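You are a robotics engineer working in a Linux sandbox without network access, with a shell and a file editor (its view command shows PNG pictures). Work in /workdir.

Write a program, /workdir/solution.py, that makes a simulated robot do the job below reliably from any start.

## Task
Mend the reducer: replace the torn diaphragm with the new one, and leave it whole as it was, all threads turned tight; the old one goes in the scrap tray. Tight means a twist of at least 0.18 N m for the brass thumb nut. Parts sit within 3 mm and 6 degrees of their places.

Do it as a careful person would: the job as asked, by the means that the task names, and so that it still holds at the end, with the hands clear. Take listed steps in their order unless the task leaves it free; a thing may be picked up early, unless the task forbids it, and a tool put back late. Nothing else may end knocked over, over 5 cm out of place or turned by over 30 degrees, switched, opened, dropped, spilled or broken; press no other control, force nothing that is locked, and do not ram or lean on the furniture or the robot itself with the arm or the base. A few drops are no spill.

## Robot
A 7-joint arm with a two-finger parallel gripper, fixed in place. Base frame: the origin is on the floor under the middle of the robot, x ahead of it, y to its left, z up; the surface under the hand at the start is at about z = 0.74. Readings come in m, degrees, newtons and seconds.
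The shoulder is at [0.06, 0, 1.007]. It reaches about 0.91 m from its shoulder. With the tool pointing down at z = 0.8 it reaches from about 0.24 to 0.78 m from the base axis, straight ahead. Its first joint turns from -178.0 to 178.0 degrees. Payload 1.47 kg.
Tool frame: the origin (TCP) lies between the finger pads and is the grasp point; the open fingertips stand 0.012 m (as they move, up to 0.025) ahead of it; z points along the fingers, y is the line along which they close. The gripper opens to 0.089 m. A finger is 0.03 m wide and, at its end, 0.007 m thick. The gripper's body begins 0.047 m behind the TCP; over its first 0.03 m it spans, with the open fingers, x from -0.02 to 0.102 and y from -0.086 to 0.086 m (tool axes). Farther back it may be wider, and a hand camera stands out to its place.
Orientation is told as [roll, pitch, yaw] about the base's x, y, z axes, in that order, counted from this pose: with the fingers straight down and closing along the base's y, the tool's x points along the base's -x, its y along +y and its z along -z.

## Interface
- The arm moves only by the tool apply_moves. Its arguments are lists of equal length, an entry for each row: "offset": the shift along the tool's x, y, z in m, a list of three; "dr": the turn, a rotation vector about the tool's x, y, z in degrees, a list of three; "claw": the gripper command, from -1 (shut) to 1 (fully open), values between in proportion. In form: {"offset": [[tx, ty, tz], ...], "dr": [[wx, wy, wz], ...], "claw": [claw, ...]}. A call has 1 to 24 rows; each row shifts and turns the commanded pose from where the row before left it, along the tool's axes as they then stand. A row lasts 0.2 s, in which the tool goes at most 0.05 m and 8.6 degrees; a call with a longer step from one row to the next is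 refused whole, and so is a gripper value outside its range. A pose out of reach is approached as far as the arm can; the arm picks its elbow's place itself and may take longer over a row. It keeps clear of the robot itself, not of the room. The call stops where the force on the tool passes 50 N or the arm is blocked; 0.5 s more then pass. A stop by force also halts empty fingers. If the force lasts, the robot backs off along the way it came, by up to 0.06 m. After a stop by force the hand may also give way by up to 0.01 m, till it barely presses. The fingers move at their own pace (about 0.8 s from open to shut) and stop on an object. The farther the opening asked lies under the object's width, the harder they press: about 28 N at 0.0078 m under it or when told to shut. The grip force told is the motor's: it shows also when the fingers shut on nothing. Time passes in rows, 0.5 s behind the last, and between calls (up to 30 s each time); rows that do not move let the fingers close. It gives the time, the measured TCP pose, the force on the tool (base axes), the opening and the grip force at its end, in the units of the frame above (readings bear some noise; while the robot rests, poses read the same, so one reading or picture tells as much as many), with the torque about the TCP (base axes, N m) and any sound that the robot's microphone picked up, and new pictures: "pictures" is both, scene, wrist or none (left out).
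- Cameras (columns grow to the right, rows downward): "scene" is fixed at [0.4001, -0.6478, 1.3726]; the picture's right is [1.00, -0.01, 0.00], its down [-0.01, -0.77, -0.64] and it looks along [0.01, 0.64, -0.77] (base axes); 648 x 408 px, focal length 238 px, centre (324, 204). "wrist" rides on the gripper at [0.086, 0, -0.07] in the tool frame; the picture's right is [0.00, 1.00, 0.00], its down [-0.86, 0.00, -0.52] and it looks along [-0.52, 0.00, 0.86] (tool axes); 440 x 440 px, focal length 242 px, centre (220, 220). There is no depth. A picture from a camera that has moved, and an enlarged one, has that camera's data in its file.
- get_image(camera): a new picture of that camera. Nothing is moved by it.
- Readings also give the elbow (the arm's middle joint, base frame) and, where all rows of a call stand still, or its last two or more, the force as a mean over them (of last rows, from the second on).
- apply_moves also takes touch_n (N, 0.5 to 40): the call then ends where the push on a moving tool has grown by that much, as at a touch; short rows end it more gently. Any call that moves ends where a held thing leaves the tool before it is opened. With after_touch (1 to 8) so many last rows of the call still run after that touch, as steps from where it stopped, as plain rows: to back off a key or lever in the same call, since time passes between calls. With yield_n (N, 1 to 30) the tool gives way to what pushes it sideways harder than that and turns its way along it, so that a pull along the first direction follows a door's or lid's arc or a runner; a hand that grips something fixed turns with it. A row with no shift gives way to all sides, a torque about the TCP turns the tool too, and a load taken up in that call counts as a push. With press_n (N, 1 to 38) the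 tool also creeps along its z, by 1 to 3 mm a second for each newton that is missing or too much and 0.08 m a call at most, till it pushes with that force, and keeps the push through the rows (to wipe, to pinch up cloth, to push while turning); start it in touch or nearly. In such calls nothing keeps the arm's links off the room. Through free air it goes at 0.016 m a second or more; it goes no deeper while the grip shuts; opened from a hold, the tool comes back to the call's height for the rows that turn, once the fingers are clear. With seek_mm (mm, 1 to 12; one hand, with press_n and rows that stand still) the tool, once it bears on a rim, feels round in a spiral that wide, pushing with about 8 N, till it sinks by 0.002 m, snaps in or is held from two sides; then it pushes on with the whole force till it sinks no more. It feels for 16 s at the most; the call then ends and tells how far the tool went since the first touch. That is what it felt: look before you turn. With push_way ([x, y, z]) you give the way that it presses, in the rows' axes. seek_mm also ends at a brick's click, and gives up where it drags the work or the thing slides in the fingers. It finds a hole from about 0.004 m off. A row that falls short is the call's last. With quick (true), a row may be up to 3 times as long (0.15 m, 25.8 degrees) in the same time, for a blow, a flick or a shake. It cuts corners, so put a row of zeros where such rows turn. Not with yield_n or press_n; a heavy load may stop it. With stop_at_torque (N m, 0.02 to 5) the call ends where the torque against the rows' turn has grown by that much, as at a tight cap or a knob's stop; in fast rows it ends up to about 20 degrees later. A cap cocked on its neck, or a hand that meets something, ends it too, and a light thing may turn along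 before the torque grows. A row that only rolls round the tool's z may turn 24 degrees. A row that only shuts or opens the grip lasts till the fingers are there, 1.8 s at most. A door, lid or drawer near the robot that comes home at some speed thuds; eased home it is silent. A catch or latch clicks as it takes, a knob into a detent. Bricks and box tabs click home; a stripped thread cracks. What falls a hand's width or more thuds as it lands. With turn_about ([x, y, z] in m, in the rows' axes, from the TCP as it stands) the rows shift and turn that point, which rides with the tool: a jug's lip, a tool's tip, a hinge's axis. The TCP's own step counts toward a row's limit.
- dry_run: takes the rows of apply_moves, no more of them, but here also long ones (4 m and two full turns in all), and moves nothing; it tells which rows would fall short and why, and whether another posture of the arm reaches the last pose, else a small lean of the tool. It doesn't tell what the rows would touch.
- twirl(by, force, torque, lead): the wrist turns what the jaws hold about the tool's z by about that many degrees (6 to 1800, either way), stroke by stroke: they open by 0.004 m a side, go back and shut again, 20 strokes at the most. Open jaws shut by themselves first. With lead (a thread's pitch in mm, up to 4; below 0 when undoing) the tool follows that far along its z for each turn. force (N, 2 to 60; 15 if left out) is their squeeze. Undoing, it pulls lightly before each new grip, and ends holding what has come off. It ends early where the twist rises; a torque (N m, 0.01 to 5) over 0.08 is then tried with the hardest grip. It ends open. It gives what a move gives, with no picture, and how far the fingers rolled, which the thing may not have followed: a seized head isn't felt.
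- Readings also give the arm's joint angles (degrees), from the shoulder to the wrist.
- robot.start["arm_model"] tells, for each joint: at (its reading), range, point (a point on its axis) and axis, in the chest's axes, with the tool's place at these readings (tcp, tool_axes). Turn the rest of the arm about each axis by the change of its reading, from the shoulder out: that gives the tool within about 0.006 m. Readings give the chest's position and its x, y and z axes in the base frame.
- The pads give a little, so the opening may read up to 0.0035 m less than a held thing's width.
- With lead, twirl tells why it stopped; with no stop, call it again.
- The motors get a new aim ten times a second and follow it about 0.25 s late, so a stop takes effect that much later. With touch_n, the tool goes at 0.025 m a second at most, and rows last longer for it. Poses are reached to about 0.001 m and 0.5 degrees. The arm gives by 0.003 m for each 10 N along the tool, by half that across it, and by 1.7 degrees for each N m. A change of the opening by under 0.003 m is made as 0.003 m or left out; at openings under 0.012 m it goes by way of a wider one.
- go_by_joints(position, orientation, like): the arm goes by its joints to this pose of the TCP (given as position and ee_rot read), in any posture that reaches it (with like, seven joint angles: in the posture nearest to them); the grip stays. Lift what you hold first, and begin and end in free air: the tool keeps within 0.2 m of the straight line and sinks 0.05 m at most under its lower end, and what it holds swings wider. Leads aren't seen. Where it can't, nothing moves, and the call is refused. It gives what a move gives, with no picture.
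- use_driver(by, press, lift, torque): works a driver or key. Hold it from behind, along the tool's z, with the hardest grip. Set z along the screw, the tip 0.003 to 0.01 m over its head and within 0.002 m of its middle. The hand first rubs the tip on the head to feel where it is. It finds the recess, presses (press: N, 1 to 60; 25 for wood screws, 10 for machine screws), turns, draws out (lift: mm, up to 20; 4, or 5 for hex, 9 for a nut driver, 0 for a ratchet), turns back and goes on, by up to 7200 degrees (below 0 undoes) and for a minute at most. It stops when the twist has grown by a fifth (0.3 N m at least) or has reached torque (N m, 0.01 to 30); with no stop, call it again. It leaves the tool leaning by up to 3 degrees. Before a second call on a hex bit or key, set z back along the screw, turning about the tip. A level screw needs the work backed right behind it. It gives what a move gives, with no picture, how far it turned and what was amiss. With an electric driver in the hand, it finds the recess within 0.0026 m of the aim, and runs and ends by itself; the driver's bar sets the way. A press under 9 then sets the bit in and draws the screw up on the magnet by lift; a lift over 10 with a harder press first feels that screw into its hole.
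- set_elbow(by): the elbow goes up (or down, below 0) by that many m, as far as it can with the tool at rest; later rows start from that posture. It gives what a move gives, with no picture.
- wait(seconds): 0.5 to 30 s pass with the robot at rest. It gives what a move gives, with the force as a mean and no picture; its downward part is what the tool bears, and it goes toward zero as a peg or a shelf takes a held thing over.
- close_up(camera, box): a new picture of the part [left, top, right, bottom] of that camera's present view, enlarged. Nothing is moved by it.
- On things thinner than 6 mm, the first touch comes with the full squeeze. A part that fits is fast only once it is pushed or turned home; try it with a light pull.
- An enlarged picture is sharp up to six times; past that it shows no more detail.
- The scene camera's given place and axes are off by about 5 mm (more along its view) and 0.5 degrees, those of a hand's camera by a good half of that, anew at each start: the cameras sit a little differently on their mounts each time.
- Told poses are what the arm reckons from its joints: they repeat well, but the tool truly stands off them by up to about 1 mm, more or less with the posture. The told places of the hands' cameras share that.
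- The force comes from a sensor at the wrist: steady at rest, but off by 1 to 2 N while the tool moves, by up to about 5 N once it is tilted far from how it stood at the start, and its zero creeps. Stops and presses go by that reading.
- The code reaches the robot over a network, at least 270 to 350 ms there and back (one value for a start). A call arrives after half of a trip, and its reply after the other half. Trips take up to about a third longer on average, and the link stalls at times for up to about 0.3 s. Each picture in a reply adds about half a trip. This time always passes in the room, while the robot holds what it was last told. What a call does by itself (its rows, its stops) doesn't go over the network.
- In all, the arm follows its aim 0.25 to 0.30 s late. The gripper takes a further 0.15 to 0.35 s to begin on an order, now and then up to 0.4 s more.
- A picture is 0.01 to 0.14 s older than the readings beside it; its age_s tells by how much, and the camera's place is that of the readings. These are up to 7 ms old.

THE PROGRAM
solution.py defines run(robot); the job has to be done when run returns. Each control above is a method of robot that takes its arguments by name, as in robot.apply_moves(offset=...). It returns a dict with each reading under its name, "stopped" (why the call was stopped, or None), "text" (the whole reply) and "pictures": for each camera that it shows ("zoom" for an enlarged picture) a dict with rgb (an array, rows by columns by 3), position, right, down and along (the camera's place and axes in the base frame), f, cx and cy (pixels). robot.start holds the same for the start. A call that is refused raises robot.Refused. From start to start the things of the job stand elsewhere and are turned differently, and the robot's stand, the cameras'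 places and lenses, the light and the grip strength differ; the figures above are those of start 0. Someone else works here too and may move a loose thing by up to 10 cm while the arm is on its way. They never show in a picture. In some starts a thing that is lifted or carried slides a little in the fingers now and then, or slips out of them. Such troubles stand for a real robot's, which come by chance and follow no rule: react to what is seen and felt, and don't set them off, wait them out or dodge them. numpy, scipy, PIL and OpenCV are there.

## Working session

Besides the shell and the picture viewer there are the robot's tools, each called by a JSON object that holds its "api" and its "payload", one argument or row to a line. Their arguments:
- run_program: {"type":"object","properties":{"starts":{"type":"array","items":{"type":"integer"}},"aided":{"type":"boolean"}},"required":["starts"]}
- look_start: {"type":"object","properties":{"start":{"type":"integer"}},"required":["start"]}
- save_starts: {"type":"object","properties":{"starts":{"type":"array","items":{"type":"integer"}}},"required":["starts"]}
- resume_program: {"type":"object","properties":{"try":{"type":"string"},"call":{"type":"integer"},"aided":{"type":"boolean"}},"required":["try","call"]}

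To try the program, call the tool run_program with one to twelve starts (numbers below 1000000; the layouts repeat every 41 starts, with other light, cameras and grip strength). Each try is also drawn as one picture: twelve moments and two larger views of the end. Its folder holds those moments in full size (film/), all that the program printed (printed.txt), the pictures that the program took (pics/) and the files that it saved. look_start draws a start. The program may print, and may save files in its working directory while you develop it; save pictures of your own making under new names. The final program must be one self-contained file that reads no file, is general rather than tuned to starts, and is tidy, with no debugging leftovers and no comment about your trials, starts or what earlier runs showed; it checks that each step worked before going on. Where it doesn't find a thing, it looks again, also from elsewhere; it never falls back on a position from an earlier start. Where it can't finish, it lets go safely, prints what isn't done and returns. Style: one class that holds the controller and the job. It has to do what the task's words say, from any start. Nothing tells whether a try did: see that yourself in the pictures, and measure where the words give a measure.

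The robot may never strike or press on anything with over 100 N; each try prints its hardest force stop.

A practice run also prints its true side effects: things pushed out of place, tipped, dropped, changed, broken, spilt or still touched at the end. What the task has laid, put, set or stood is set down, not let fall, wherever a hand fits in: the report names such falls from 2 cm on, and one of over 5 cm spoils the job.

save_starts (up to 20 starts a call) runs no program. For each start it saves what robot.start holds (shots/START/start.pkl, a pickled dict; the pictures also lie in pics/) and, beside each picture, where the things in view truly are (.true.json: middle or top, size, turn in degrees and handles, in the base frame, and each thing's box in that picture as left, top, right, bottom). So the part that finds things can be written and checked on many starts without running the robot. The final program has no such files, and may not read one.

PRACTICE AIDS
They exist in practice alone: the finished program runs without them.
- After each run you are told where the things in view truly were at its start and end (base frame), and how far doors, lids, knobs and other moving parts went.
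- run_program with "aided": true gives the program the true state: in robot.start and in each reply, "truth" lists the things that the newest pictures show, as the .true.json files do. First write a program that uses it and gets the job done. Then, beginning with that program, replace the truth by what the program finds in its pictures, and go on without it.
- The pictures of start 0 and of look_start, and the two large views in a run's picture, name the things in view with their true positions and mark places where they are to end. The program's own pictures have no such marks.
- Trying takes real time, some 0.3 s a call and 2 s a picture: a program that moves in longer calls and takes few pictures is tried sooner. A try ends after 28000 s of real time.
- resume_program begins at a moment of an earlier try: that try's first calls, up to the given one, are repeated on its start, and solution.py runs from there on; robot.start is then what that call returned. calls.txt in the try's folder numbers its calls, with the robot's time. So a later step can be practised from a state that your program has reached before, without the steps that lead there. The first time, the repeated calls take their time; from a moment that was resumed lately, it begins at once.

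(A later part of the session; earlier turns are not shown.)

View /workdir/pics/a.png

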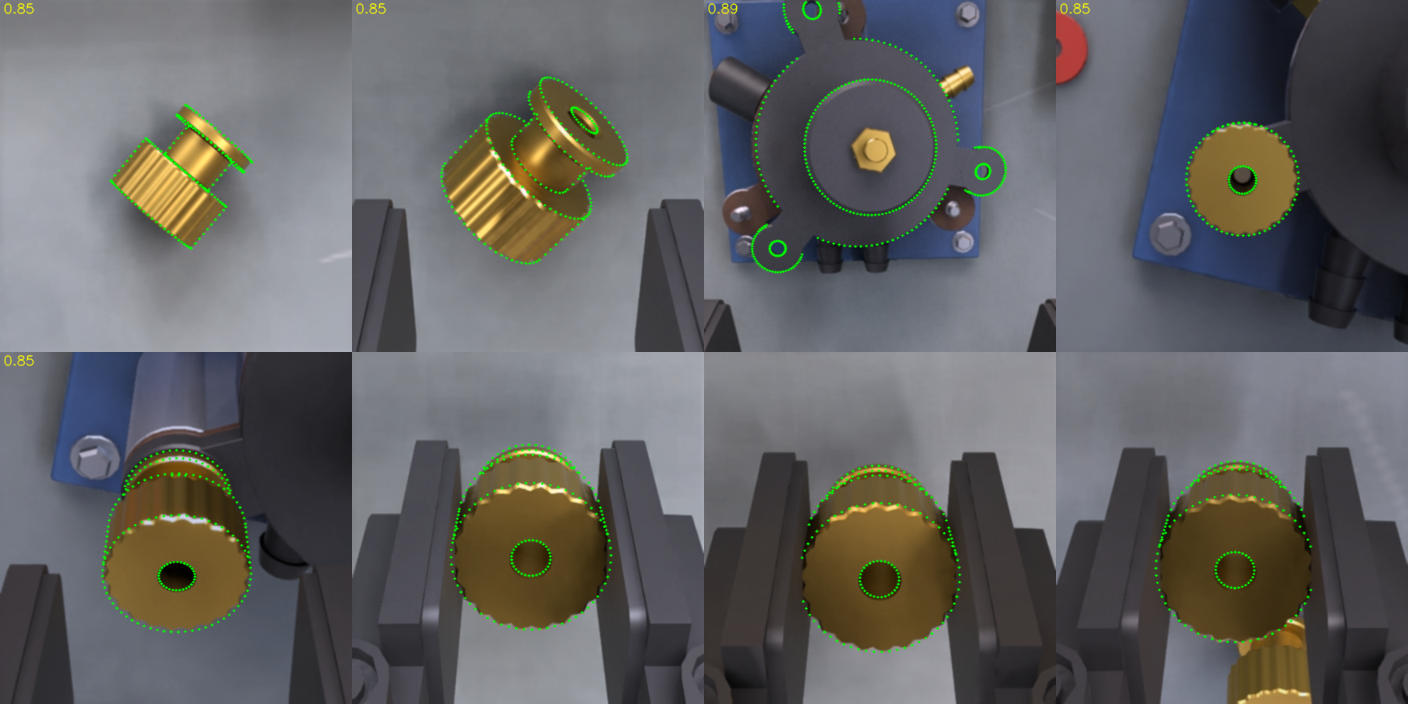

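```bash
cd /workdir && ls && wc -l src/* && cat src/a_head.py src/b_init.py src/c_geom.py
```

```text
L.sh
base.py
dev.py
e1.py
e2.py
e3.py
e4.py
e5.py
e6.py
e7.py
e8.py
ed.py
m.py
mk.sh
mont.py
off.py
p1.py
p2.py
p3.py
pics
runs
shots
solution.py
src
src_v1
start0
t1.py
t2.py
t3.py
t4.py
t5.py
t_cal.py
t_coarse.py
t_col.py
t_map.py
tab.py
v.py
x1.py
x2.py
x3.py
  126 src/a_head.py
   19 src/b_init.py
   66 src/c_geom.py
  191 src/d_motion.py
  281 src/e_vision.py
  171 src/g_find.py
  127 src/i_parts.py
  222 src/k_handle.py
  135 src/n_nuts.py
  132 src/t_job.py
    4 src/z_main.py
 1474 total
"""Replace the torn diaphragm of a gas reducer.

The reducer is a stack on three studs: diaphragm, spring seat, spring, cover and three thumb
nuts. The stack is taken apart onto the bench, the old diaphragm is laid in the scrap tray, and
the stack is built up again on the new one. Every part is located by fitting its outline to
pictures of the wrist camera: before it is gripped, in the hand, and after it is put in place.

Poses are 4 x 4 matrices in the base frame. A part's origin is the middle of its underside.
Lengths are in metres, angles in degrees.
"""
from contextlib import suppress
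from itertools import combinations
from types import SimpleNamespace as Record

import cv2
import numpy as np
from scipy.optimize import least_squares
from scipy.spatial.distance import cdist
from scipy.spatial.transform import Rotation

UP = np.array([0.0, 0.0, 1.0])
NOMINAL_BENCH = 0.74

# The gripper and the arm.
FULL_OPENING = 0.0887
TIP_AHEAD = 0.025
PAD_HALF_WIDTH = 0.015
FINGER_PLAY = 0.009
SOFT_GRIP = 0.0115  # The opening that holds the new diaphragm by its pin without squashing it.
WRIST_BEHIND = 0.247
WRIST_ASIDE = 0.076
WRIST_REACH = (0.19, 0.635)
MOST_TURN = 135
LEAST_LEAN, MOST_LEAN = -25, 55
SIDE_GIVE = 0.0002
CLEARANCE = 0.01

# The reducer. Heights are counted from the bench.
STUD_CIRCLE = 0.06
STUDS = [(STUD_CIRCLE * np.cos(a), STUD_CIRCLE * np.sin(a)) for a in np.radians([0, 120, 240])]
FLANGE_HEIGHT = 0.058
STUD_HEIGHT = 0.072
COVER_HEIGHT = 0.060
NUT_HEIGHT = 0.065
REDUCER_HEIGHT = 0.115
PITCH = 0.001
SNUG_TORQUE = 0.12
TIGHT_TORQUE = 0.2
AIMED_TORQUE = 0.25
PLATE_SIDE = 0.17
TRAY_SIDE = 0.165
TRAY_FLOOR = 0.004
TRAY_HEIGHT = 0.035
MAP_CELL = 0.005

# The parts. Solids are upright cylinders (x, y, radius, bottom, top) whose edges show in pictures;
# bulk is more of them that only hide things and take up room. Bores are the rims of holes (x, y,
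# radius, height). The fingers squeeze a band of the given width round the height "band", their
# tips reaching down to "tips". A part looks the same when turned by its period (0: round).
SHAPES = {
    "nut": Record(
        solids=[(0, 0, 0.0127, 0.012, 0.025), (0, 0, 0.0105, 0.0, 0.003), (0, 0, 0.0068, 0.003, 0.012)],
        bulk=[],
        bores=[(0, 0, 0.0031, 0.025)],
        radius=0.013, height=0.025, width=0.026, band=0.0185, tips=0.008, period=0),
    "cover": Record(
        solids=[(0, 0, 0.046, 0.0, 0.005), (0, 0, 0.024, 0.005, 0.043)]
        + [(x, y, 0.0115, 0.0, 0.005) for x, y in STUDS],
        bulk=[(0, 0, 0.008, 0.043, 0.055)],
        bores=[(x, y, 0.0036, 0.005) for x, y in STUDS],
        radius=0.072, height=0.055, width=0.048, band=0.03, tips=0.017, period=120),
    "spring": Record(
        solids=[(0, 0, 0.0138, 0.001, 0.029)],
        bulk=[],
        bores=[],
        radius=0.014, height=0.03, width=0.028, band=0.018, tips=0.007, period=0),
    "seat": Record(
        solids=[(0, 0, 0.0185, 0.0, 0.009)],
        bulk=[(0, 0, 0.015, 0.009, 0.04)],  # The spring, which is carried standing on its seat.
        bores=[],
        radius=0.0185, height=0.039, width=0.037, band=0.005, tips=0.0018, period=0),
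    "diaphragm": Record(
        solids=[(0, 0, 0.046, 0.0, 0.002), (0, 0, 0.019, 0.002, 0.003), (0, 0, 0.007, 0.003, 0.0215)]
        + [(x, y, 0.0115, 0.0, 0.002) for x, y in STUDS],
        bulk=[],
        bores=[(x, y, 0.0036, 0.002) for x, y in STUDS],
        radius=0.072, height=0.022, width=0.014, band=0.013, tips=0.0045, period=120),
}
TOPPLED = 35  # A part that is tilted more than this has fallen over.

# The room that the reducer's body and the tray take up.
SQUARE = [point for step in np.linspace(-0.5, 0.5, 21) for side in (-0.5, 0.5)
          for point in ((step, side), (side, step))]
BODY = Record(
    solids=[(0, 0, 0.08, 0.0, 0.045), (0, 0, 0.05, 0.0, FLANGE_HEIGHT)]
    + [(x, y, radius, 0.0, top) for x, y in STUDS for radius, top in ((0.012, FLANGE_HEIGHT), (0.003, STUD_HEIGHT))],
    bulk=[(x * (PLATE_SIDE - 0.02), y * (PLATE_SIDE - 0.02), 0.01, 0.0, 0.01) for x, y in SQUARE])
TRAY = Record(
    solids=[(0, 0, TRAY_SIDE / 2, -TRAY_FLOOR, 0.0)],
    bulk=[(x * TRAY_SIDE, y * TRAY_SIDE, 0.005, 0.0, TRAY_HEIGHT - TRAY_FLOOR) for x, y in SQUARE])

# How far a fitted pose may stray from its guess: three shifts and three turns.
STANDING = (0.003, 0.003, 0.002, 0.01, 0.01, 4)
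LOOSE = (0.003, 0.003, 0.003, 4, 4, 4)
TUMBLED = (0.005, 0.005, 0.008, 12, 12, 12)
PINCHED = (0.0015, 0.001, 0.0005, 0.5, 3, 3)

# The share of a fitted outline that must lie on edges of the picture.
LEAST_SHARE = 0.42
SURE_SHARE = 0.55

# Shifts to try in turn where a part does not go onto its pin.
FEELERS = [0.0009 * np.array([x, y, 0]) for x, y in
           ((0, 0), (1, 0), (-1, 0), (0, 1), (0, -1), (2, 0), (-2, 0), (1, 1.5), (-1, -1.5), (-1, 1.5), (1, -1.5))]


class Trouble(Exception):
    """A step of the job could not be done."""


class Setback(Trouble):
    """A step went wrong in a way that another attempt may mend."""


class ReducerJob:
    """The controller and the job."""

    def __init__(self, robot):
        self.robot = robot
        self.claw = 1.0
        self.tool = self.joints = self.opening = self.force = self.moment = None
        self.note(robot.start)
        self.shoulder = np.add(robot.start["chest position"], robot.start["arm_model"]["point"][1])

        picture = robot.start["pictures"]["wrist"]
        camera = self.pose(picture["position"])
        camera[:3, :3] = np.transpose([picture["right"], picture["down"], picture["along"]])
        self.camera_in_tool = np.linalg.inv(self.tool) @ camera
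        self.mount = np.zeros(7)
        self.white_balance = np.ones(3, np.float32)

        self.bench = NOMINAL_BENCH
        self.base = self.tray = self.ground = self.bare = self.room = self.brightness = None
        self.parts = []
        self.scrap = self.held = self.in_hand = None

    # ---------------------------------------------------------------- geometry

    @staticmethod
    def pose(position=(0, 0, 0), turn=(0, 0, 0)):
        """The pose with this position and rotation vector."""
        result = np.eye(4)
        result[:3, :3] = Rotation.from_rotvec(turn, degrees=True).as_matrix()
        result[:3, 3] = position
        return result

    @staticmethod
    def apply(pose, points):
        return np.asarray(points) @ pose[:3, :3].T + pose[:3, 3]

    @staticmethod
    def bearing(vector):
        return float(np.degrees(np.arctan2(vector[1], vector[0])))

    @staticmethod
    def wrap(angle, period=360.0):
        return (angle + period / 2) % period - period / 2

    @staticmethod
    def tilt(pose):
        return float(np.degrees(np.arccos(np.clip(pose[2, 2], -1, 1))))

    @staticmethod
    def turn_between(a, b):
        """The rotation vector that turns one direction into another."""
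        axis = np.cross(a, b)
        return axis / (np.linalg.norm(axis) + 1e-12) * np.degrees(np.arctan2(np.linalg.norm(axis), np.dot(a, b)))

    @staticmethod
    def gap(a, b):
        """The level distance between two points."""
        return float(np.hypot(a[0] - b[0], a[1] - b[1]))

    @staticmethod
    def circle(count):
        angles = np.linspace(0, 2 * np.pi, count, endpoint=False)
        return np.column_stack([np.cos(angles), np.sin(angles), np.zeros(count)])

    def raised(self, pose, height):
        return self.pose(UP * height) @ pose

    def turned(self, pose, centre, turn):
        """The pose turned about a point by this rotation vector."""
        return self.pose(centre, turn) @ self.pose(-centre) @ pose

    def upright(self, pose, turn=0.0):
        """The pose without its tilt, turned about the vertical."""
        return self.pose(pose[:3, 3], UP * (self.bearing(pose[:3, 0]) + turn))

    def slid(self, pose, eye, rise):
        """The pose raised along its line of sight."""
        ray = eye - pose[:3, 3]
        return self.pose(ray * rise / ray[2]) @ pose

    def cylinders(self, shape, pose):
        """Upright cylinders (x, y, radius, bottom, top) that enclose a shape in this pose."""
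        x, y, radius, bottom, top = np.transpose(shape.solids + shape.bulk)
        x, y, z = self.apply(pose, np.column_stack([x, y, (bottom + top) / 2])).T
        half, slant = (top - bottom) / 2, np.hypot(*pose[:2, 2])
        rise = half * abs(pose[2, 2]) + radius * slant
        return np.column_stack([x, y, np.hypot(radius, half * slant), z - rise, z + rise])
```

```bash
cd /workdir && cat src/d_motion.py src/e_vision.py
```

```text
    # ---------------------------------------------------------------- the arm

    def outward(self, point):
        return self.bearing(np.asarray(point) - self.shoulder)

    def hand(self, position, heading, lean=0.0):
        """A tool pose: the camera's side towards heading, the fingers leaning that way from straight down."""
        return self.pose(position, UP * heading) @ self.pose(turn=(0, -lean, 0)) @ np.diag([1.0, -1.0, -1.0, 1.0])

    def heading(self, tool):
        """The tool's heading, taken within half a turn of the outward direction."""
        outward = self.outward(tool[:3, 3])
        return outward + self.wrap(self.bearing(tool[:3, 1]) + 90 - outward)

    @staticmethod
    def lean(tool):
        return float(np.degrees(np.arcsin(tool[2, 0])))

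    def reaches(self, tool):
        x, y, z = self.apply(np.linalg.inv(tool), self.shoulder)
        return WRIST_REACH[0] <= np.hypot(np.hypot(x, y) - WRIST_ASIDE, z + WRIST_BEHIND) <= WRIST_REACH[1]

    def note(self, reply):
        """Take over the readings of a reply."""
        self.tool = self.pose(reply["position"])
        self.tool[:3, :3] = Rotation.from_euler("xyz", reply["ee_rot"], degrees=True).as_matrix() * (-1, 1, -1)
        self.opening = reply["width"]
        self.force = np.array(reply.get("mean force") or reply["ft_force"])
        self.moment = np.array(reply["moment"])
        self.joints = reply["joint angles"]

    def follow(self, path, **options):
        """Move through these poses, one for each row. Tells whether the end was reached without a stop."""
        steps = [np.linalg.inv(a) @ b for a, b in zip([self.tool] + path, path)]
        for first in range(0, len(steps), 24):
            rows = steps[first:first + 24]
            reply = self.robot.apply_moves(
                offset=[row[:3, 3].round(6).tolist() for row in rows],
                dr=[Rotation.from_matrix(row[:3, :3]).as_rotvec(degrees=True).round(4).tolist() for row in rows],
                claw=[self.claw] * len(rows), **options)
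            self.note(reply)
            self.check_load(reply["stopped"])
            if reply["stopped"]:
                return False
        return True

    def check_load(self, stopped):
        """Raise a Setback if the held part has left the fingers or is caught on something."""
        if self.held and ("left the tool" in (stopped or "") or self.opening < 0.6 * self.held.shape.width):
            self.lose_load()
        if self.held and np.linalg.norm(self.force) > 25:
            name = self.held.name
            self.release()
            raise Setback(f"the {name} is caught")

    def lose_load(self):
        part, self.held = self.held, None
        part.pose, part.astray = self.tool @ self.in_hand, True
        raise Setback(f"the {part.name} slipped out of the fingers")

    def line(self, start, goal, step, turn=8.0):
        """The poses on the straight way from start to goal; the wrist never rolls through its limit."""
        first, last = self.heading(start), self.heading(goal)
        unturned = [self.pose(turn=-UP * angle)[:3, :3] @ end[:3, :3] for angle, end in ((first, start), (last, goal))]
        tip = Rotation.from_matrix(unturned[1] @ unturned[0].T).as_rotvec(degrees=True)
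        shift = goal[:3, 3] - start[:3, 3]
        swing = np.hypot(abs(last - first) + abs(tip[2]), np.hypot(tip[0], tip[1]))
        count = int(max(np.linalg.norm(shift) / step, swing / turn)) + 1
        path = []
        for share in np.arange(1, count + 1) / count:
            pose = self.pose(start[:3, 3] + share * shift, UP * (first + share * (last - first)))
            pose[:3, :3] = pose[:3, :3] @ self.pose(turn=share * tip)[:3, :3] @ unturned[0]
            path.append(pose)
        return path

    def move(self, goal, step=0.02, rest=False, **options):
        """Go straight to goal; with rest, stand there for a steady reading of the force.

        The arm makes no turn finer than half a degree, so such a turn is left out.
        """
        turn = Rotation.from_matrix(self.tool[:3, :3] @ goal[:3, :3].T).as_rotvec(degrees=True)
        if np.linalg.norm(turn) < 0.45:
            goal = self.turned(goal, self.apply(goal, UP * TIP_AHEAD), turn)
        return self.follow(self.line(self.tool, goal, step) + [goal] * 3 * rest, **options)

    def take_posture(self, tool):
        """Go to a pose in free air with the elbow up, or in the present posture if there is no way to that."""
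        angles = Rotation.from_matrix(tool[:3, :3] * (-1, 1, -1)).as_euler("xyz", degrees=True)
        try:
            self.note(self.robot.go_by_joints(position=tool[:3, 3].tolist(), orientation=angles.tolist(),
                                              like=[self.outward(tool[:3, 3]), 0, 0, 90, 0, 80, 0]))
        except self.robot.Refused:
            self.move(tool)

    def overhead(self, tool):
        """The pose, raised till fingers and load pass over the reducer."""
        lowest = self.apply(tool, [(x, 0, TIP_AHEAD) for x in (-PAD_HALF_WIDTH, PAD_HALF_WIDTH)])[:, 2].min()
        if self.held:
            rim = self.circle(8) * self.held.shape.radius
            lowest = min(lowest, self.apply(tool @ self.in_hand, rim)[:, 2].min())
        return self.raised(tool, max(0.0, self.bench + REDUCER_HEIGHT + 0.012 - lowest))

    def travel(self, goal, opening=None):
        """Go up, across and down to goal; once they are up, empty fingers take this opening."""
        top, across = self.overhead(self.tool), self.overhead(goal)
        free = top[2, 3] < self.tool[2, 3] + 0.003 or self.move(top, 0.015)
        if opening is not None:
            self.claw = self.claw_for(opening)
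        if free and not self.held and abs(self.joints[2]) > 35:
            self.move(self.raised(top, 0.04))
            self.take_posture(self.tool)
        free = free and self.move(across, 0.025 if self.held else 0.035)
        if not (free and (across[2, 3] == goal[2, 3] or self.move(goal, 0.01, touch_n=6))):
            raise Setback("the arm was stopped on its way")

    @staticmethod
    def claw_for(opening):
        return float(np.clip(2 * opening / FULL_OPENING - 1, -1, 1))

    def set_opening(self, opening):
        self.claw = self.claw_for(opening)
        self.follow([self.tool])

    def feel(self):
        """The steady force on the tool."""
        self.follow([self.tool] * 2)
        return self.force

    def vantage(self, point, distance, heading=None, lean=20.0):
        """A tool pose from which the wrist camera sees point, clear of the fingers and their load."""
        aside = np.radians(5 if self.held else 23)
        ahead = self.camera_in_tool[:3, 3] + distance * np.array([-np.sin(aside), 0, np.cos(aside)])
        heading = self.outward(point) if heading is None else heading
        tools = [self.overhead(self.hand(point, heading, lean + more) @ self.pose(-ahead))
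                 for more in sorted(range(-24, 46, 3), key=abs)]
        return next(filter(self.reaches, tools), tools[0])

    # ---------------------------------------------------------------- room for the hand

    @staticmethod
    def finger_boxes(opening):
        """Boxes in the tool frame, as pairs of corners, that enclose the fingers."""
        inner = opening / 2 + 0.0004
        tip = np.interp(opening, [0.03, 0.045, 0.06, FULL_OPENING], [0.025, 0.024, 0.0215, 0.0125])
        sections = ((0.016, inner + 0.008, tip - 0.06, tip + 0.001), (0.016, inner + 0.014, tip - 0.06, tip - 0.015),
                    (0.016, inner + 0.024, tip - 0.075, tip - 0.042), (0.02, 0.09, -0.1, tip - 0.064))
        return [((-x, side * inner, back), (x, side * outer, front))
                for x, outer, back, front in sections for side in (-1, 1)]

    def intrusions(self, tool, part, margin, loaded=True):
        """How deep points of the hand round a part, and of its load, reach into things grown sideways by margin."""
        boxes = self.finger_boxes(part.shape.width + (0 if loaded else FINGER_PLAY))
        points = [(x, y, b[2]) for a, b in boxes
                  for x in np.linspace(a[0], b[0], 5) for y in np.linspace(a[1], b[1], 3)]
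        points += [(x, y, -0.047) for x in np.linspace(-0.02, 0.102, 9) for y in np.linspace(-0.086, 0.086, 11)]
        probes = np.insert(self.apply(tool, points), 2, 0.0, axis=1)
        if loaded:
            probes = np.vstack([probes, self.cylinders(part.shape, tool @ self.in_hand)[:, :4]])
        things = [(BODY, self.base), (TRAY, self.tray)]
        things += [(other.shape, other.pose) for other in self.parts if other is not part]
        things = np.vstack([self.cylinders(shape, pose) for shape, pose in things if pose is not None])
        near = cdist(probes[:, :2], things[:, :2]) < probes[:, 2:3] + things[:, 2] + margin
        return np.where(near, things[:, 4], self.bench).max(axis=1) - probes[:, 3]

    def within_reach(self, tool):
        """Whether the arm can come down to this pose from above."""
        turn = abs(self.heading(tool) - self.outward(tool[:3, 3]))
        return turn <= MOST_TURN and self.reaches(tool) and self.reaches(self.raised(self.overhead(tool), 0.01))

    def strain(self, tool, part):
        """How ill a tool pose at a part suits, for things in the way and for the turn of the wrist."""
        if not self.within_reach(tool):
            return np.inf
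        turn = abs(self.heading(tool) - self.outward(tool[:3, 3]))
        return np.maximum(self.intrusions(tool, part, 0.002, loaded=False) - 0.001, 0).sum() / 0.002 + turn / 90

    def hover(self, tool):
        """The pose at the height where hand and load just pass over what is under them."""
        load = self.cylinders(self.held.shape, tool @ self.in_hand)
        cells = np.clip((load[:, :2] - self.ground[0, 0, :2]) / MAP_CELL + 0.5, 0, len(self.room) - 1).astype(int)
        cluttered = np.any(self.room[cells[:, 1], cells[:, 0]] < load[:, 2] + CLEARANCE)
        over_clutter = self.bench + 0.02 * cluttered - load[:, 3].min()
        return self.raised(tool, max(self.intrusions(tool, self.held, CLEARANCE).max(), over_clutter) + CLEARANCE)

    def carry(self, goal):
        """Take the held part to goal, keeping it low so that it cannot fall far."""
        corners = [self.tool, *map(self.hover, [self.tool] + self.line(self.tool, goal, 0.005, 2.6))]
        path = [tool for a, b in zip(corners, corners[1:]) for tool in self.line(a, b, 0.0051, 2.7)]
        if not (self.follow(path[2:-1:3] + path[-1:]) and self.move(goal, 0.005, touch_n=6)):
            raise Setback("the arm was stopped on its way")
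    # ---------------------------------------------------------------- pictures

    def make_view(self, picture, on_hand=True):
        """A picture with its camera, corrected for the camera's true seat and colour cast."""
        axes = np.array([picture["right"], picture["down"], picture["along"]], float)
        view = Record(
            rgb=cv2.GaussianBlur(np.asarray(picture["rgb"], np.float32), (0, 0), 0.9),
            told=(np.array(picture["position"], float), axes, picture["f"]),
            centre=np.array([picture["cx"], picture["cy"]]) - 0.5,
            tool=self.tool if on_hand else None, opening=self.opening,
            load=self.held and (self.held.shape, self.tool @ self.in_hand))
        self.seat_camera(view, self.mount if on_hand else np.zeros(7))
        if on_hand:
            view.rgb *= self.white_balance
        return view

    @staticmethod
    def seat_camera(view, mount):
        """Apply the camera's errors to a view: a shift, a turn and a change of focal length."""
        eye, axes, f = view.told
        view.eye = eye + axes.T @ mount[:3]
        view.axes = Rotation.from_rotvec(mount[3:6]).as_matrix() @ axes
        view.f = f * (1 + mount[6])

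    def look(self, point=None, radius=0.0):
        """A wrist picture: the whole view, or enlarged to this radius round a point."""
        if point is not None:
            whole, camera = self.robot.start["pictures"]["wrist"], self.tool @ self.camera_in_tool
            lens = Record(told=(camera[:3, 3], camera[:3, :3].T, whole["f"]), centre=(whole["cx"], whole["cy"]))
            self.seat_camera(lens, self.mount)
            size = len(whole["rgb"])
            half = int(max(size / 12 + 1, radius * lens.f / max(0.03, (point - lens.eye) @ lens.axes[2])))
            if half < 0.45 * size:
                x, y = (int(c) for c in np.clip(self.project(lens, point), half, size - half))
                reply = self.robot.close_up(camera="wrist", box=[x - half, y - half, x + half, y + half])
                return self.make_view(reply["pictures"]["zoom"])
        return self.make_view(self.robot.get_image(camera="wrist")["pictures"]["wrist"])

    @staticmethod
    def project(view, points):
        seen = (np.asarray(points) - view.eye) @ view.axes.T
        return view.centre + view.f * seen[..., :2] / np.maximum(seen[..., 2:], 1e-3)

    @staticmethod
    def sample(image, pixels):
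        """Image values at a two-dimensional array of pixel positions."""
        pixels = np.asarray(pixels, np.float32)
        return cv2.remap(image, pixels[..., 0], pixels[..., 1], cv2.INTER_LINEAR,
                         borderMode=cv2.BORDER_REPLICATE)

    def in_sight(self, view, points, shape=None):
        """Which points (of this shape) are in the picture and not hidden by the gripper or its load."""
        pixels = self.project(view, points)
        seen = np.all((pixels > 2) & (pixels < np.array(view.rgb.shape[1::-1]) - 3), axis=-1)
        if view.tool is None:
            return seen
        if view.load and view.load[0] is not shape:
            to_load = np.linalg.inv(view.load[1])
            seen &= ~self.hidden(view.load[0], self.apply(to_load, points), self.apply(to_load, view.eye), 0.0015)
        to_tool = np.linalg.inv(view.tool)
        eye = self.apply(to_tool, view.eye)
        rays = self.apply(to_tool, points) - eye + 1e-9
        for corner, opposite in self.finger_boxes(view.opening) + [((-0.05, -0.2, -0.2), (0.042, 0.2, -0.058))]:
            a, b = (np.array(corner) - eye) / rays, (np.array(opposite) - eye) / rays
            enter, leave = np.minimum(a, b).max(axis=-1), np.maximum(a, b).min(axis=-1)
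            seen &= ~((enter < leave) & (enter < 1) & (leave > 0))
        return seen

    @staticmethod
    def tint(rgb, colour, bench=1.0):
        """How well each pixel has this colour, from 0 to 1; bench is the bench's brightness."""
        r, g, b = np.moveaxis(rgb + 6, -1, 0)
        warm, yellow = (r - g) / (r + g), (g - b) / (g + b)
        light = rgb.mean(axis=-1) / bench

        def ramp(value, low, high):
            return np.clip((value - low) / (high - low), 0, 1)

        grey = ramp(np.hypot(warm, yellow), 0.2, 0.12)
        return {
            "brass": lambda: ramp(yellow, 0.1, 0.24) * ramp(warm, -0.02, 0.02) * ramp(warm - yellow, 0.05, -0.05),
            "red": lambda: ramp(warm, 0.2, 0.36) * ramp(yellow, 0.3, 0.2),
            "brown": lambda: ramp(warm, 0.06, 0.12) * ramp(warm, 0.36, 0.3) * ramp(yellow, 0.2, 0.12),
            "blue": lambda: ramp((b - r) / (b + r), 0.12, 0.24),
            "white": lambda: grey * ramp(light, 1.2, 1.4),
            "black": lambda: grey * ramp(light, 0.85, 0.7),
        }[colour]().astype(np.float32)

    @staticmethod
    def balance(colours):
        """The gains that turn the commonest of these colours grey."""
        level = np.log(colours + 1)
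        return np.exp(np.median(level.mean(axis=1, keepdims=True) - level, axis=0))

    def plan_view(self, view, centre, half, cell):
        """The picture laid out on the level plane through centre: points, colours, what is seen."""
        steps = np.arange(-round(half / cell), round(half / cell) + 1) * cell
        x, y = np.meshgrid(steps, steps)
        points = np.stack([x, y, np.zeros_like(x)], axis=-1) + centre
        return points, self.sample(view.rgb, self.project(view, points)), self.in_sight(view, points)

    @staticmethod
    def ring_mean(values, seen, inner, outer):
        """The mean of the seen values in a ring (radii in cells) round each cell."""
        steps = np.arange(-int(outer), int(outer) + 1)
        distance = np.hypot(*np.meshgrid(steps, steps))
        ring = ((distance >= inner) & (distance <= outer)).astype(np.float32)
        total, count = (cv2.filter2D(np.float32(layer), -1, ring, borderType=cv2.BORDER_CONSTANT)
                        for layer in (values * seen, seen))
        return total / np.maximum(count, 0.6 * ring.sum())

    def spot_score(self, colours, seen, colour, radius):
        """How much each cell looks like the middle of a lone patch of this colour and radius (in cells)."""
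        patch = self.tint(colours, colour, np.median(colours[seen]) if seen.any() else 1.0)
        return self.ring_mean(patch, seen, 0.4 * radius, radius) - self.ring_mean(patch, seen, 1.6 * radius, 2 * radius)

    @staticmethod
    def peaks(score, points, least, spacing, count):
        """The best places of a score map, kept apart by spacing, as (score, point)."""
        score, found = score.copy(), []
        while len(found) < count and score.max() > least:
            best = np.unravel_index(score.argmax(), score.shape)
            found.append((float(score[best]), points[best]))
            score[np.linalg.norm(points - points[best], axis=-1) < spacing] = -np.inf
        return found

    # ---------------------------------------------------------------- outline fitting

    def outline(self, shape, pose, view, silhouette=False):
        """The visible edge points of a shape and their tangents, in the shape's own frame."""
        eye = self.apply(np.linalg.inv(pose), view.eye)
        points, tangents = [], []

        def add_rim(x, y, radius, height, facing):
            outward = self.circle(int(np.clip(radius * 5000, 32, 110)))
            rim = (x, y, height) + radius * outward
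            keep = facing * np.sum((eye - rim) * outward, axis=1) >= 0
            if radius > 0.03 or x or y:
                for stud in np.array(STUDS) / STUD_CIRCLE:
                    along, across = rim[:, :2] @ stud, rim[:, :2] @ (-stud[1], stud[0])
                    keep &= ~((along > 0.04) & (along < 0.055) & (abs(across) < 0.0105))
            points.append(rim[keep])
            tangents.append(np.cross(UP, outward[keep]))

        for x, y, radius, bottom, top in shape.solids:
            for height, end_seen in ((top, eye[2] > top), (bottom, eye[2] < bottom)):
                only_outer = silhouette or top - bottom < 0.0025
                add_rim(x, y, radius, height, (-1 if only_outer else 0) if end_seen else 1)
            distance = np.hypot(eye[0] - x, eye[1] - y)
            if top - bottom > 0.008 and distance > 1.2 * radius:
                heights = np.arange(bottom + 0.001, top, 0.0015)
                for side in (-1, 1):
                    angle = np.arctan2(eye[1] - y, eye[0] - x) + side * np.arccos(radius / distance)
                    foot = (x + radius * np.cos(angle), y + radius * np.sin(angle), 0)
                    points.append(foot + np.outer(heights, UP))
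                    tangents.append(np.tile(UP, (len(heights), 1)))
        for x, y, radius, height in shape.bores:
            add_rim(x, y, radius, height if eye[2] > height else 0.0, 0)
        points, tangents = np.concatenate(points), np.concatenate(tangents)
        keep = self.in_sight(view, self.apply(pose, points), shape) & ~self.hidden(shape, points, eye)
        return points[keep], tangents[keep]

    @staticmethod
    def hidden(shape, points, eye, margin=-0.0003):
        """Which points the shape's solids, grown by margin, hide from the eye (shape's frame)."""
        rays = eye - points + 1e-9
        covered = np.zeros(points.shape[:-1], bool)
        for x, y, radius, bottom, top in shape.solids + shape.bulk:
            a = (bottom - margin - points[..., 2]) / rays[..., 2]
            b = (top + margin - points[..., 2]) / rays[..., 2]
            enter, leave = np.maximum(np.minimum(a, b), 0), np.maximum(a, b)
            offset, level = points[..., :2] - (x, y), rays[..., :2]
            nearest = np.clip(-np.sum(offset * level, axis=-1) / np.sum(level ** 2, axis=-1), enter, leave)
            miss = np.linalg.norm(offset + nearest[..., None] * level, axis=-1)
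            covered |= (leave > enter) & (miss < radius + margin)
        return covered

    def edge_image(self, view, part, pose):
        """The image in which a part's edges are sought. A spring counts as one solid patch."""
        if part.kind != "spring":
            return np.sqrt(view.rgb + 4) * 22
        scale = view.f / np.linalg.norm(pose[:3, 3] - view.eye)
        size = 2 * int(0.003 * scale) + 1
        patch = cv2.morphologyEx(self.tint(view.rgb, part.colour), cv2.MORPH_CLOSE,
                                 cv2.getStructuringElement(cv2.MORPH_ELLIPSE, (size, size)))
        return np.dstack([cv2.GaussianBlur(patch, (0, 0), 1.2) * 80] * 3)

    def edge_pixels(self, view, pose, points, tangents):
        """Where edge points fall in the picture, and the edges' normals there."""
        pixels = self.project(view, self.apply(pose, points))
        along = self.project(view, self.apply(pose, points + 1e-4 * tangents)) - pixels
        along /= np.linalg.norm(along, axis=1, keepdims=True) + 1e-12
        return pixels, along[:, ::-1] * (1, -1)

    def match(self, view, image, part, guesses, reach, level):
        """Slide each guessed outline over the picture; the best matches as (score, pose).

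        A match keeps its height if level is set, and otherwise its distance from the camera.
        """
        scale = view.f / ((guesses[0][:3, 3] - view.eye) @ view.axes[2])
        stride = max(1.0, 0.0005 * scale, reach * scale / 30)
        smooth = cv2.GaussianBlur(image, (0, 0), 0.7 * stride)
        dx, dy = (cv2.Sobel(smooth, cv2.CV_32F, *order) / 8 for order in ((1, 0), (0, 1)))
        xx, yy, xy = (dx * dx).sum(axis=2), (dy * dy).sum(axis=2), (dx * dy).sum(axis=2)
        field = np.dstack([xx - yy, 2 * xy]) / (xx + yy + np.float32(30 / stride))[..., None]
        steps = np.arange(-round(reach * scale / stride), round(reach * scale / stride) + 1) * stride
        shifts = np.stack(np.meshgrid(steps, steps), axis=-1).reshape(-1, 2)
        found = []
        for guess in guesses:
            points, tangents = self.outline(part.shape, guess, view, part.kind == "spring")
            if len(points) < 25:
                continue
            pixels, normals = self.edge_pixels(view, guess, points[::2], tangents[::2])
            doubled = np.column_stack([normals[:, 0] ** 2 - normals[:, 1] ** 2, 2 * normals.prod(axis=1)])
            values = self.sample(field, np.float32(shifts)[:, None] + np.float32(pixels))
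            scores = values.reshape(len(shifts), -1) @ np.float32(doubled).ravel() / len(pixels)
            middle = self.apply(guess, points.mean(axis=0))
            pixel = self.project(view, middle) + shifts[scores.argmax()]
            ray = view.axes.T @ np.append((pixel - view.centre) / view.f, 1)
            kept = UP if level else view.axes[2]
            moved = view.eye + ray * ((middle - view.eye) @ kept) / (ray @ kept)
            found.append((float(scores.max()), self.pose(moved - middle) @ guess))
        return sorted(found, key=lambda entry: -entry[0])

    def nearest_edges(self, image, pixels, normals, span):
        """For each point, the distance along its normal to the best edge, and that edge's weight."""
        steps = np.arange(-np.ceil(span) - 1, np.ceil(span) + 1.1, 0.5)
        across = normals[:, ::-1] * (1, -1)
        profile = sum(self.sample(image, (pixels + side * across)[:, None] + steps[:, None] * normals[:, None])
                      for side in (-1.5, 0, 1.5)) / 3
        slope = np.linalg.norm(profile[:, 2:] - profile[:, :-2], axis=2)
        left, middle, right = slope[:, :-2], slope[:, 1:-1], slope[:, 2:]
        merit = np.sqrt(middle) * (middle >= left) * (middle > right) * np.exp(-(steps[2:-2] / span) ** 2)
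        best = (np.arange(len(pixels)), merit.argmax(axis=1))
        bend = np.minimum(left[best] - 2 * middle[best] + right[best], -1e-6)
        distance = steps[2:-2][best[1]] + np.clip(0.25 * (left[best] - right[best]) / bend, -0.5, 0.5)
        return distance, np.clip((middle[best] - 1.5) / 4, 0, 1) * (merit[best] > 0)

    def refine(self, views, images, part, start, frame, slack):
        """Fit a part's pose to the edges near start; returns it with the least share of edges found.

        slack tells how far the pose may shift along and turn about the axes of frame. The part's
        apparent size may give a little too, since blur and glare shift its edges.
        """
        pivot = self.apply(start, UP * part.shape.band)
        units, change = np.append(slack, 0.0002 / part.shape.radius), np.zeros(7)

        def moved(by, sized=True):
            by = by * units
            size = np.diag([1 + sized * by[6]] * 3 + [1])
            return self.pose(pivot + frame @ by[:3], frame @ by[3:6]) @ size @ self.pose(-pivot) @ start

        for span in (0.003, 0.0022) * (slack is TUMBLED) + (0.0016, 0.0012, 0.0009, 0.0007, 0.0006, 0.0006):
            pose, terms = moved(change), []
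            for view, image in zip(views, images):
                scale = view.f / ((pivot - view.eye) @ view.axes[2])
                points, tangents = self.outline(part.shape, pose, view, part.kind == "spring")
                if len(points) < 25:
                    return start, 0.0
                pixels, normals = self.edge_pixels(view, pose, points, tangents)
                distance, weight = self.nearest_edges(image, pixels, normals, max(1.5, span * scale))
                nudged = [self.project(view, self.apply(moved(change + 0.01 * unit), points)) for unit in np.eye(7)]
                terms.append((distance / scale, weight, np.sum((nudged - pixels) * normals, axis=2).T / 0.01 / scale))
            distance, weight, slopes = (np.concatenate(column) for column in zip(*terms))
            step = np.zeros(7)
            for _ in range(4):
                trust = slopes.T * weight / (1 + ((distance - slopes @ step) / (0.4 * span)) ** 2) / 0.0008 ** 2
                step = np.linalg.solve(trust @ slopes + np.eye(7), trust @ distance - change)
            change += step
        shares = [np.mean(weight * (abs(distance - slopes @ step) < 0.0004)) for distance, weight, slopes in terms]
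        return moved(change, sized=False), float(min(shares))

    def fit(self, views, part, guesses, reach, slack, frame=None):
        """The pose near one of the guesses that suits the views best, and its share of edges."""
        if not guesses:
            return None, 0.0
        images = [self.edge_image(view, part, guesses[0]) for view in views]
        starts = self.match(views[-1], images[-1], part, guesses, reach, level=frame is None)
        fits = [self.refine(views, images, part, start, np.eye(3) if frame is None else frame, slack)
                for _, start in starts[:10 if slack is TUMBLED else 4]]
        return max(fits, key=lambda entry: entry[1], default=(guesses[0], 0.0))
```

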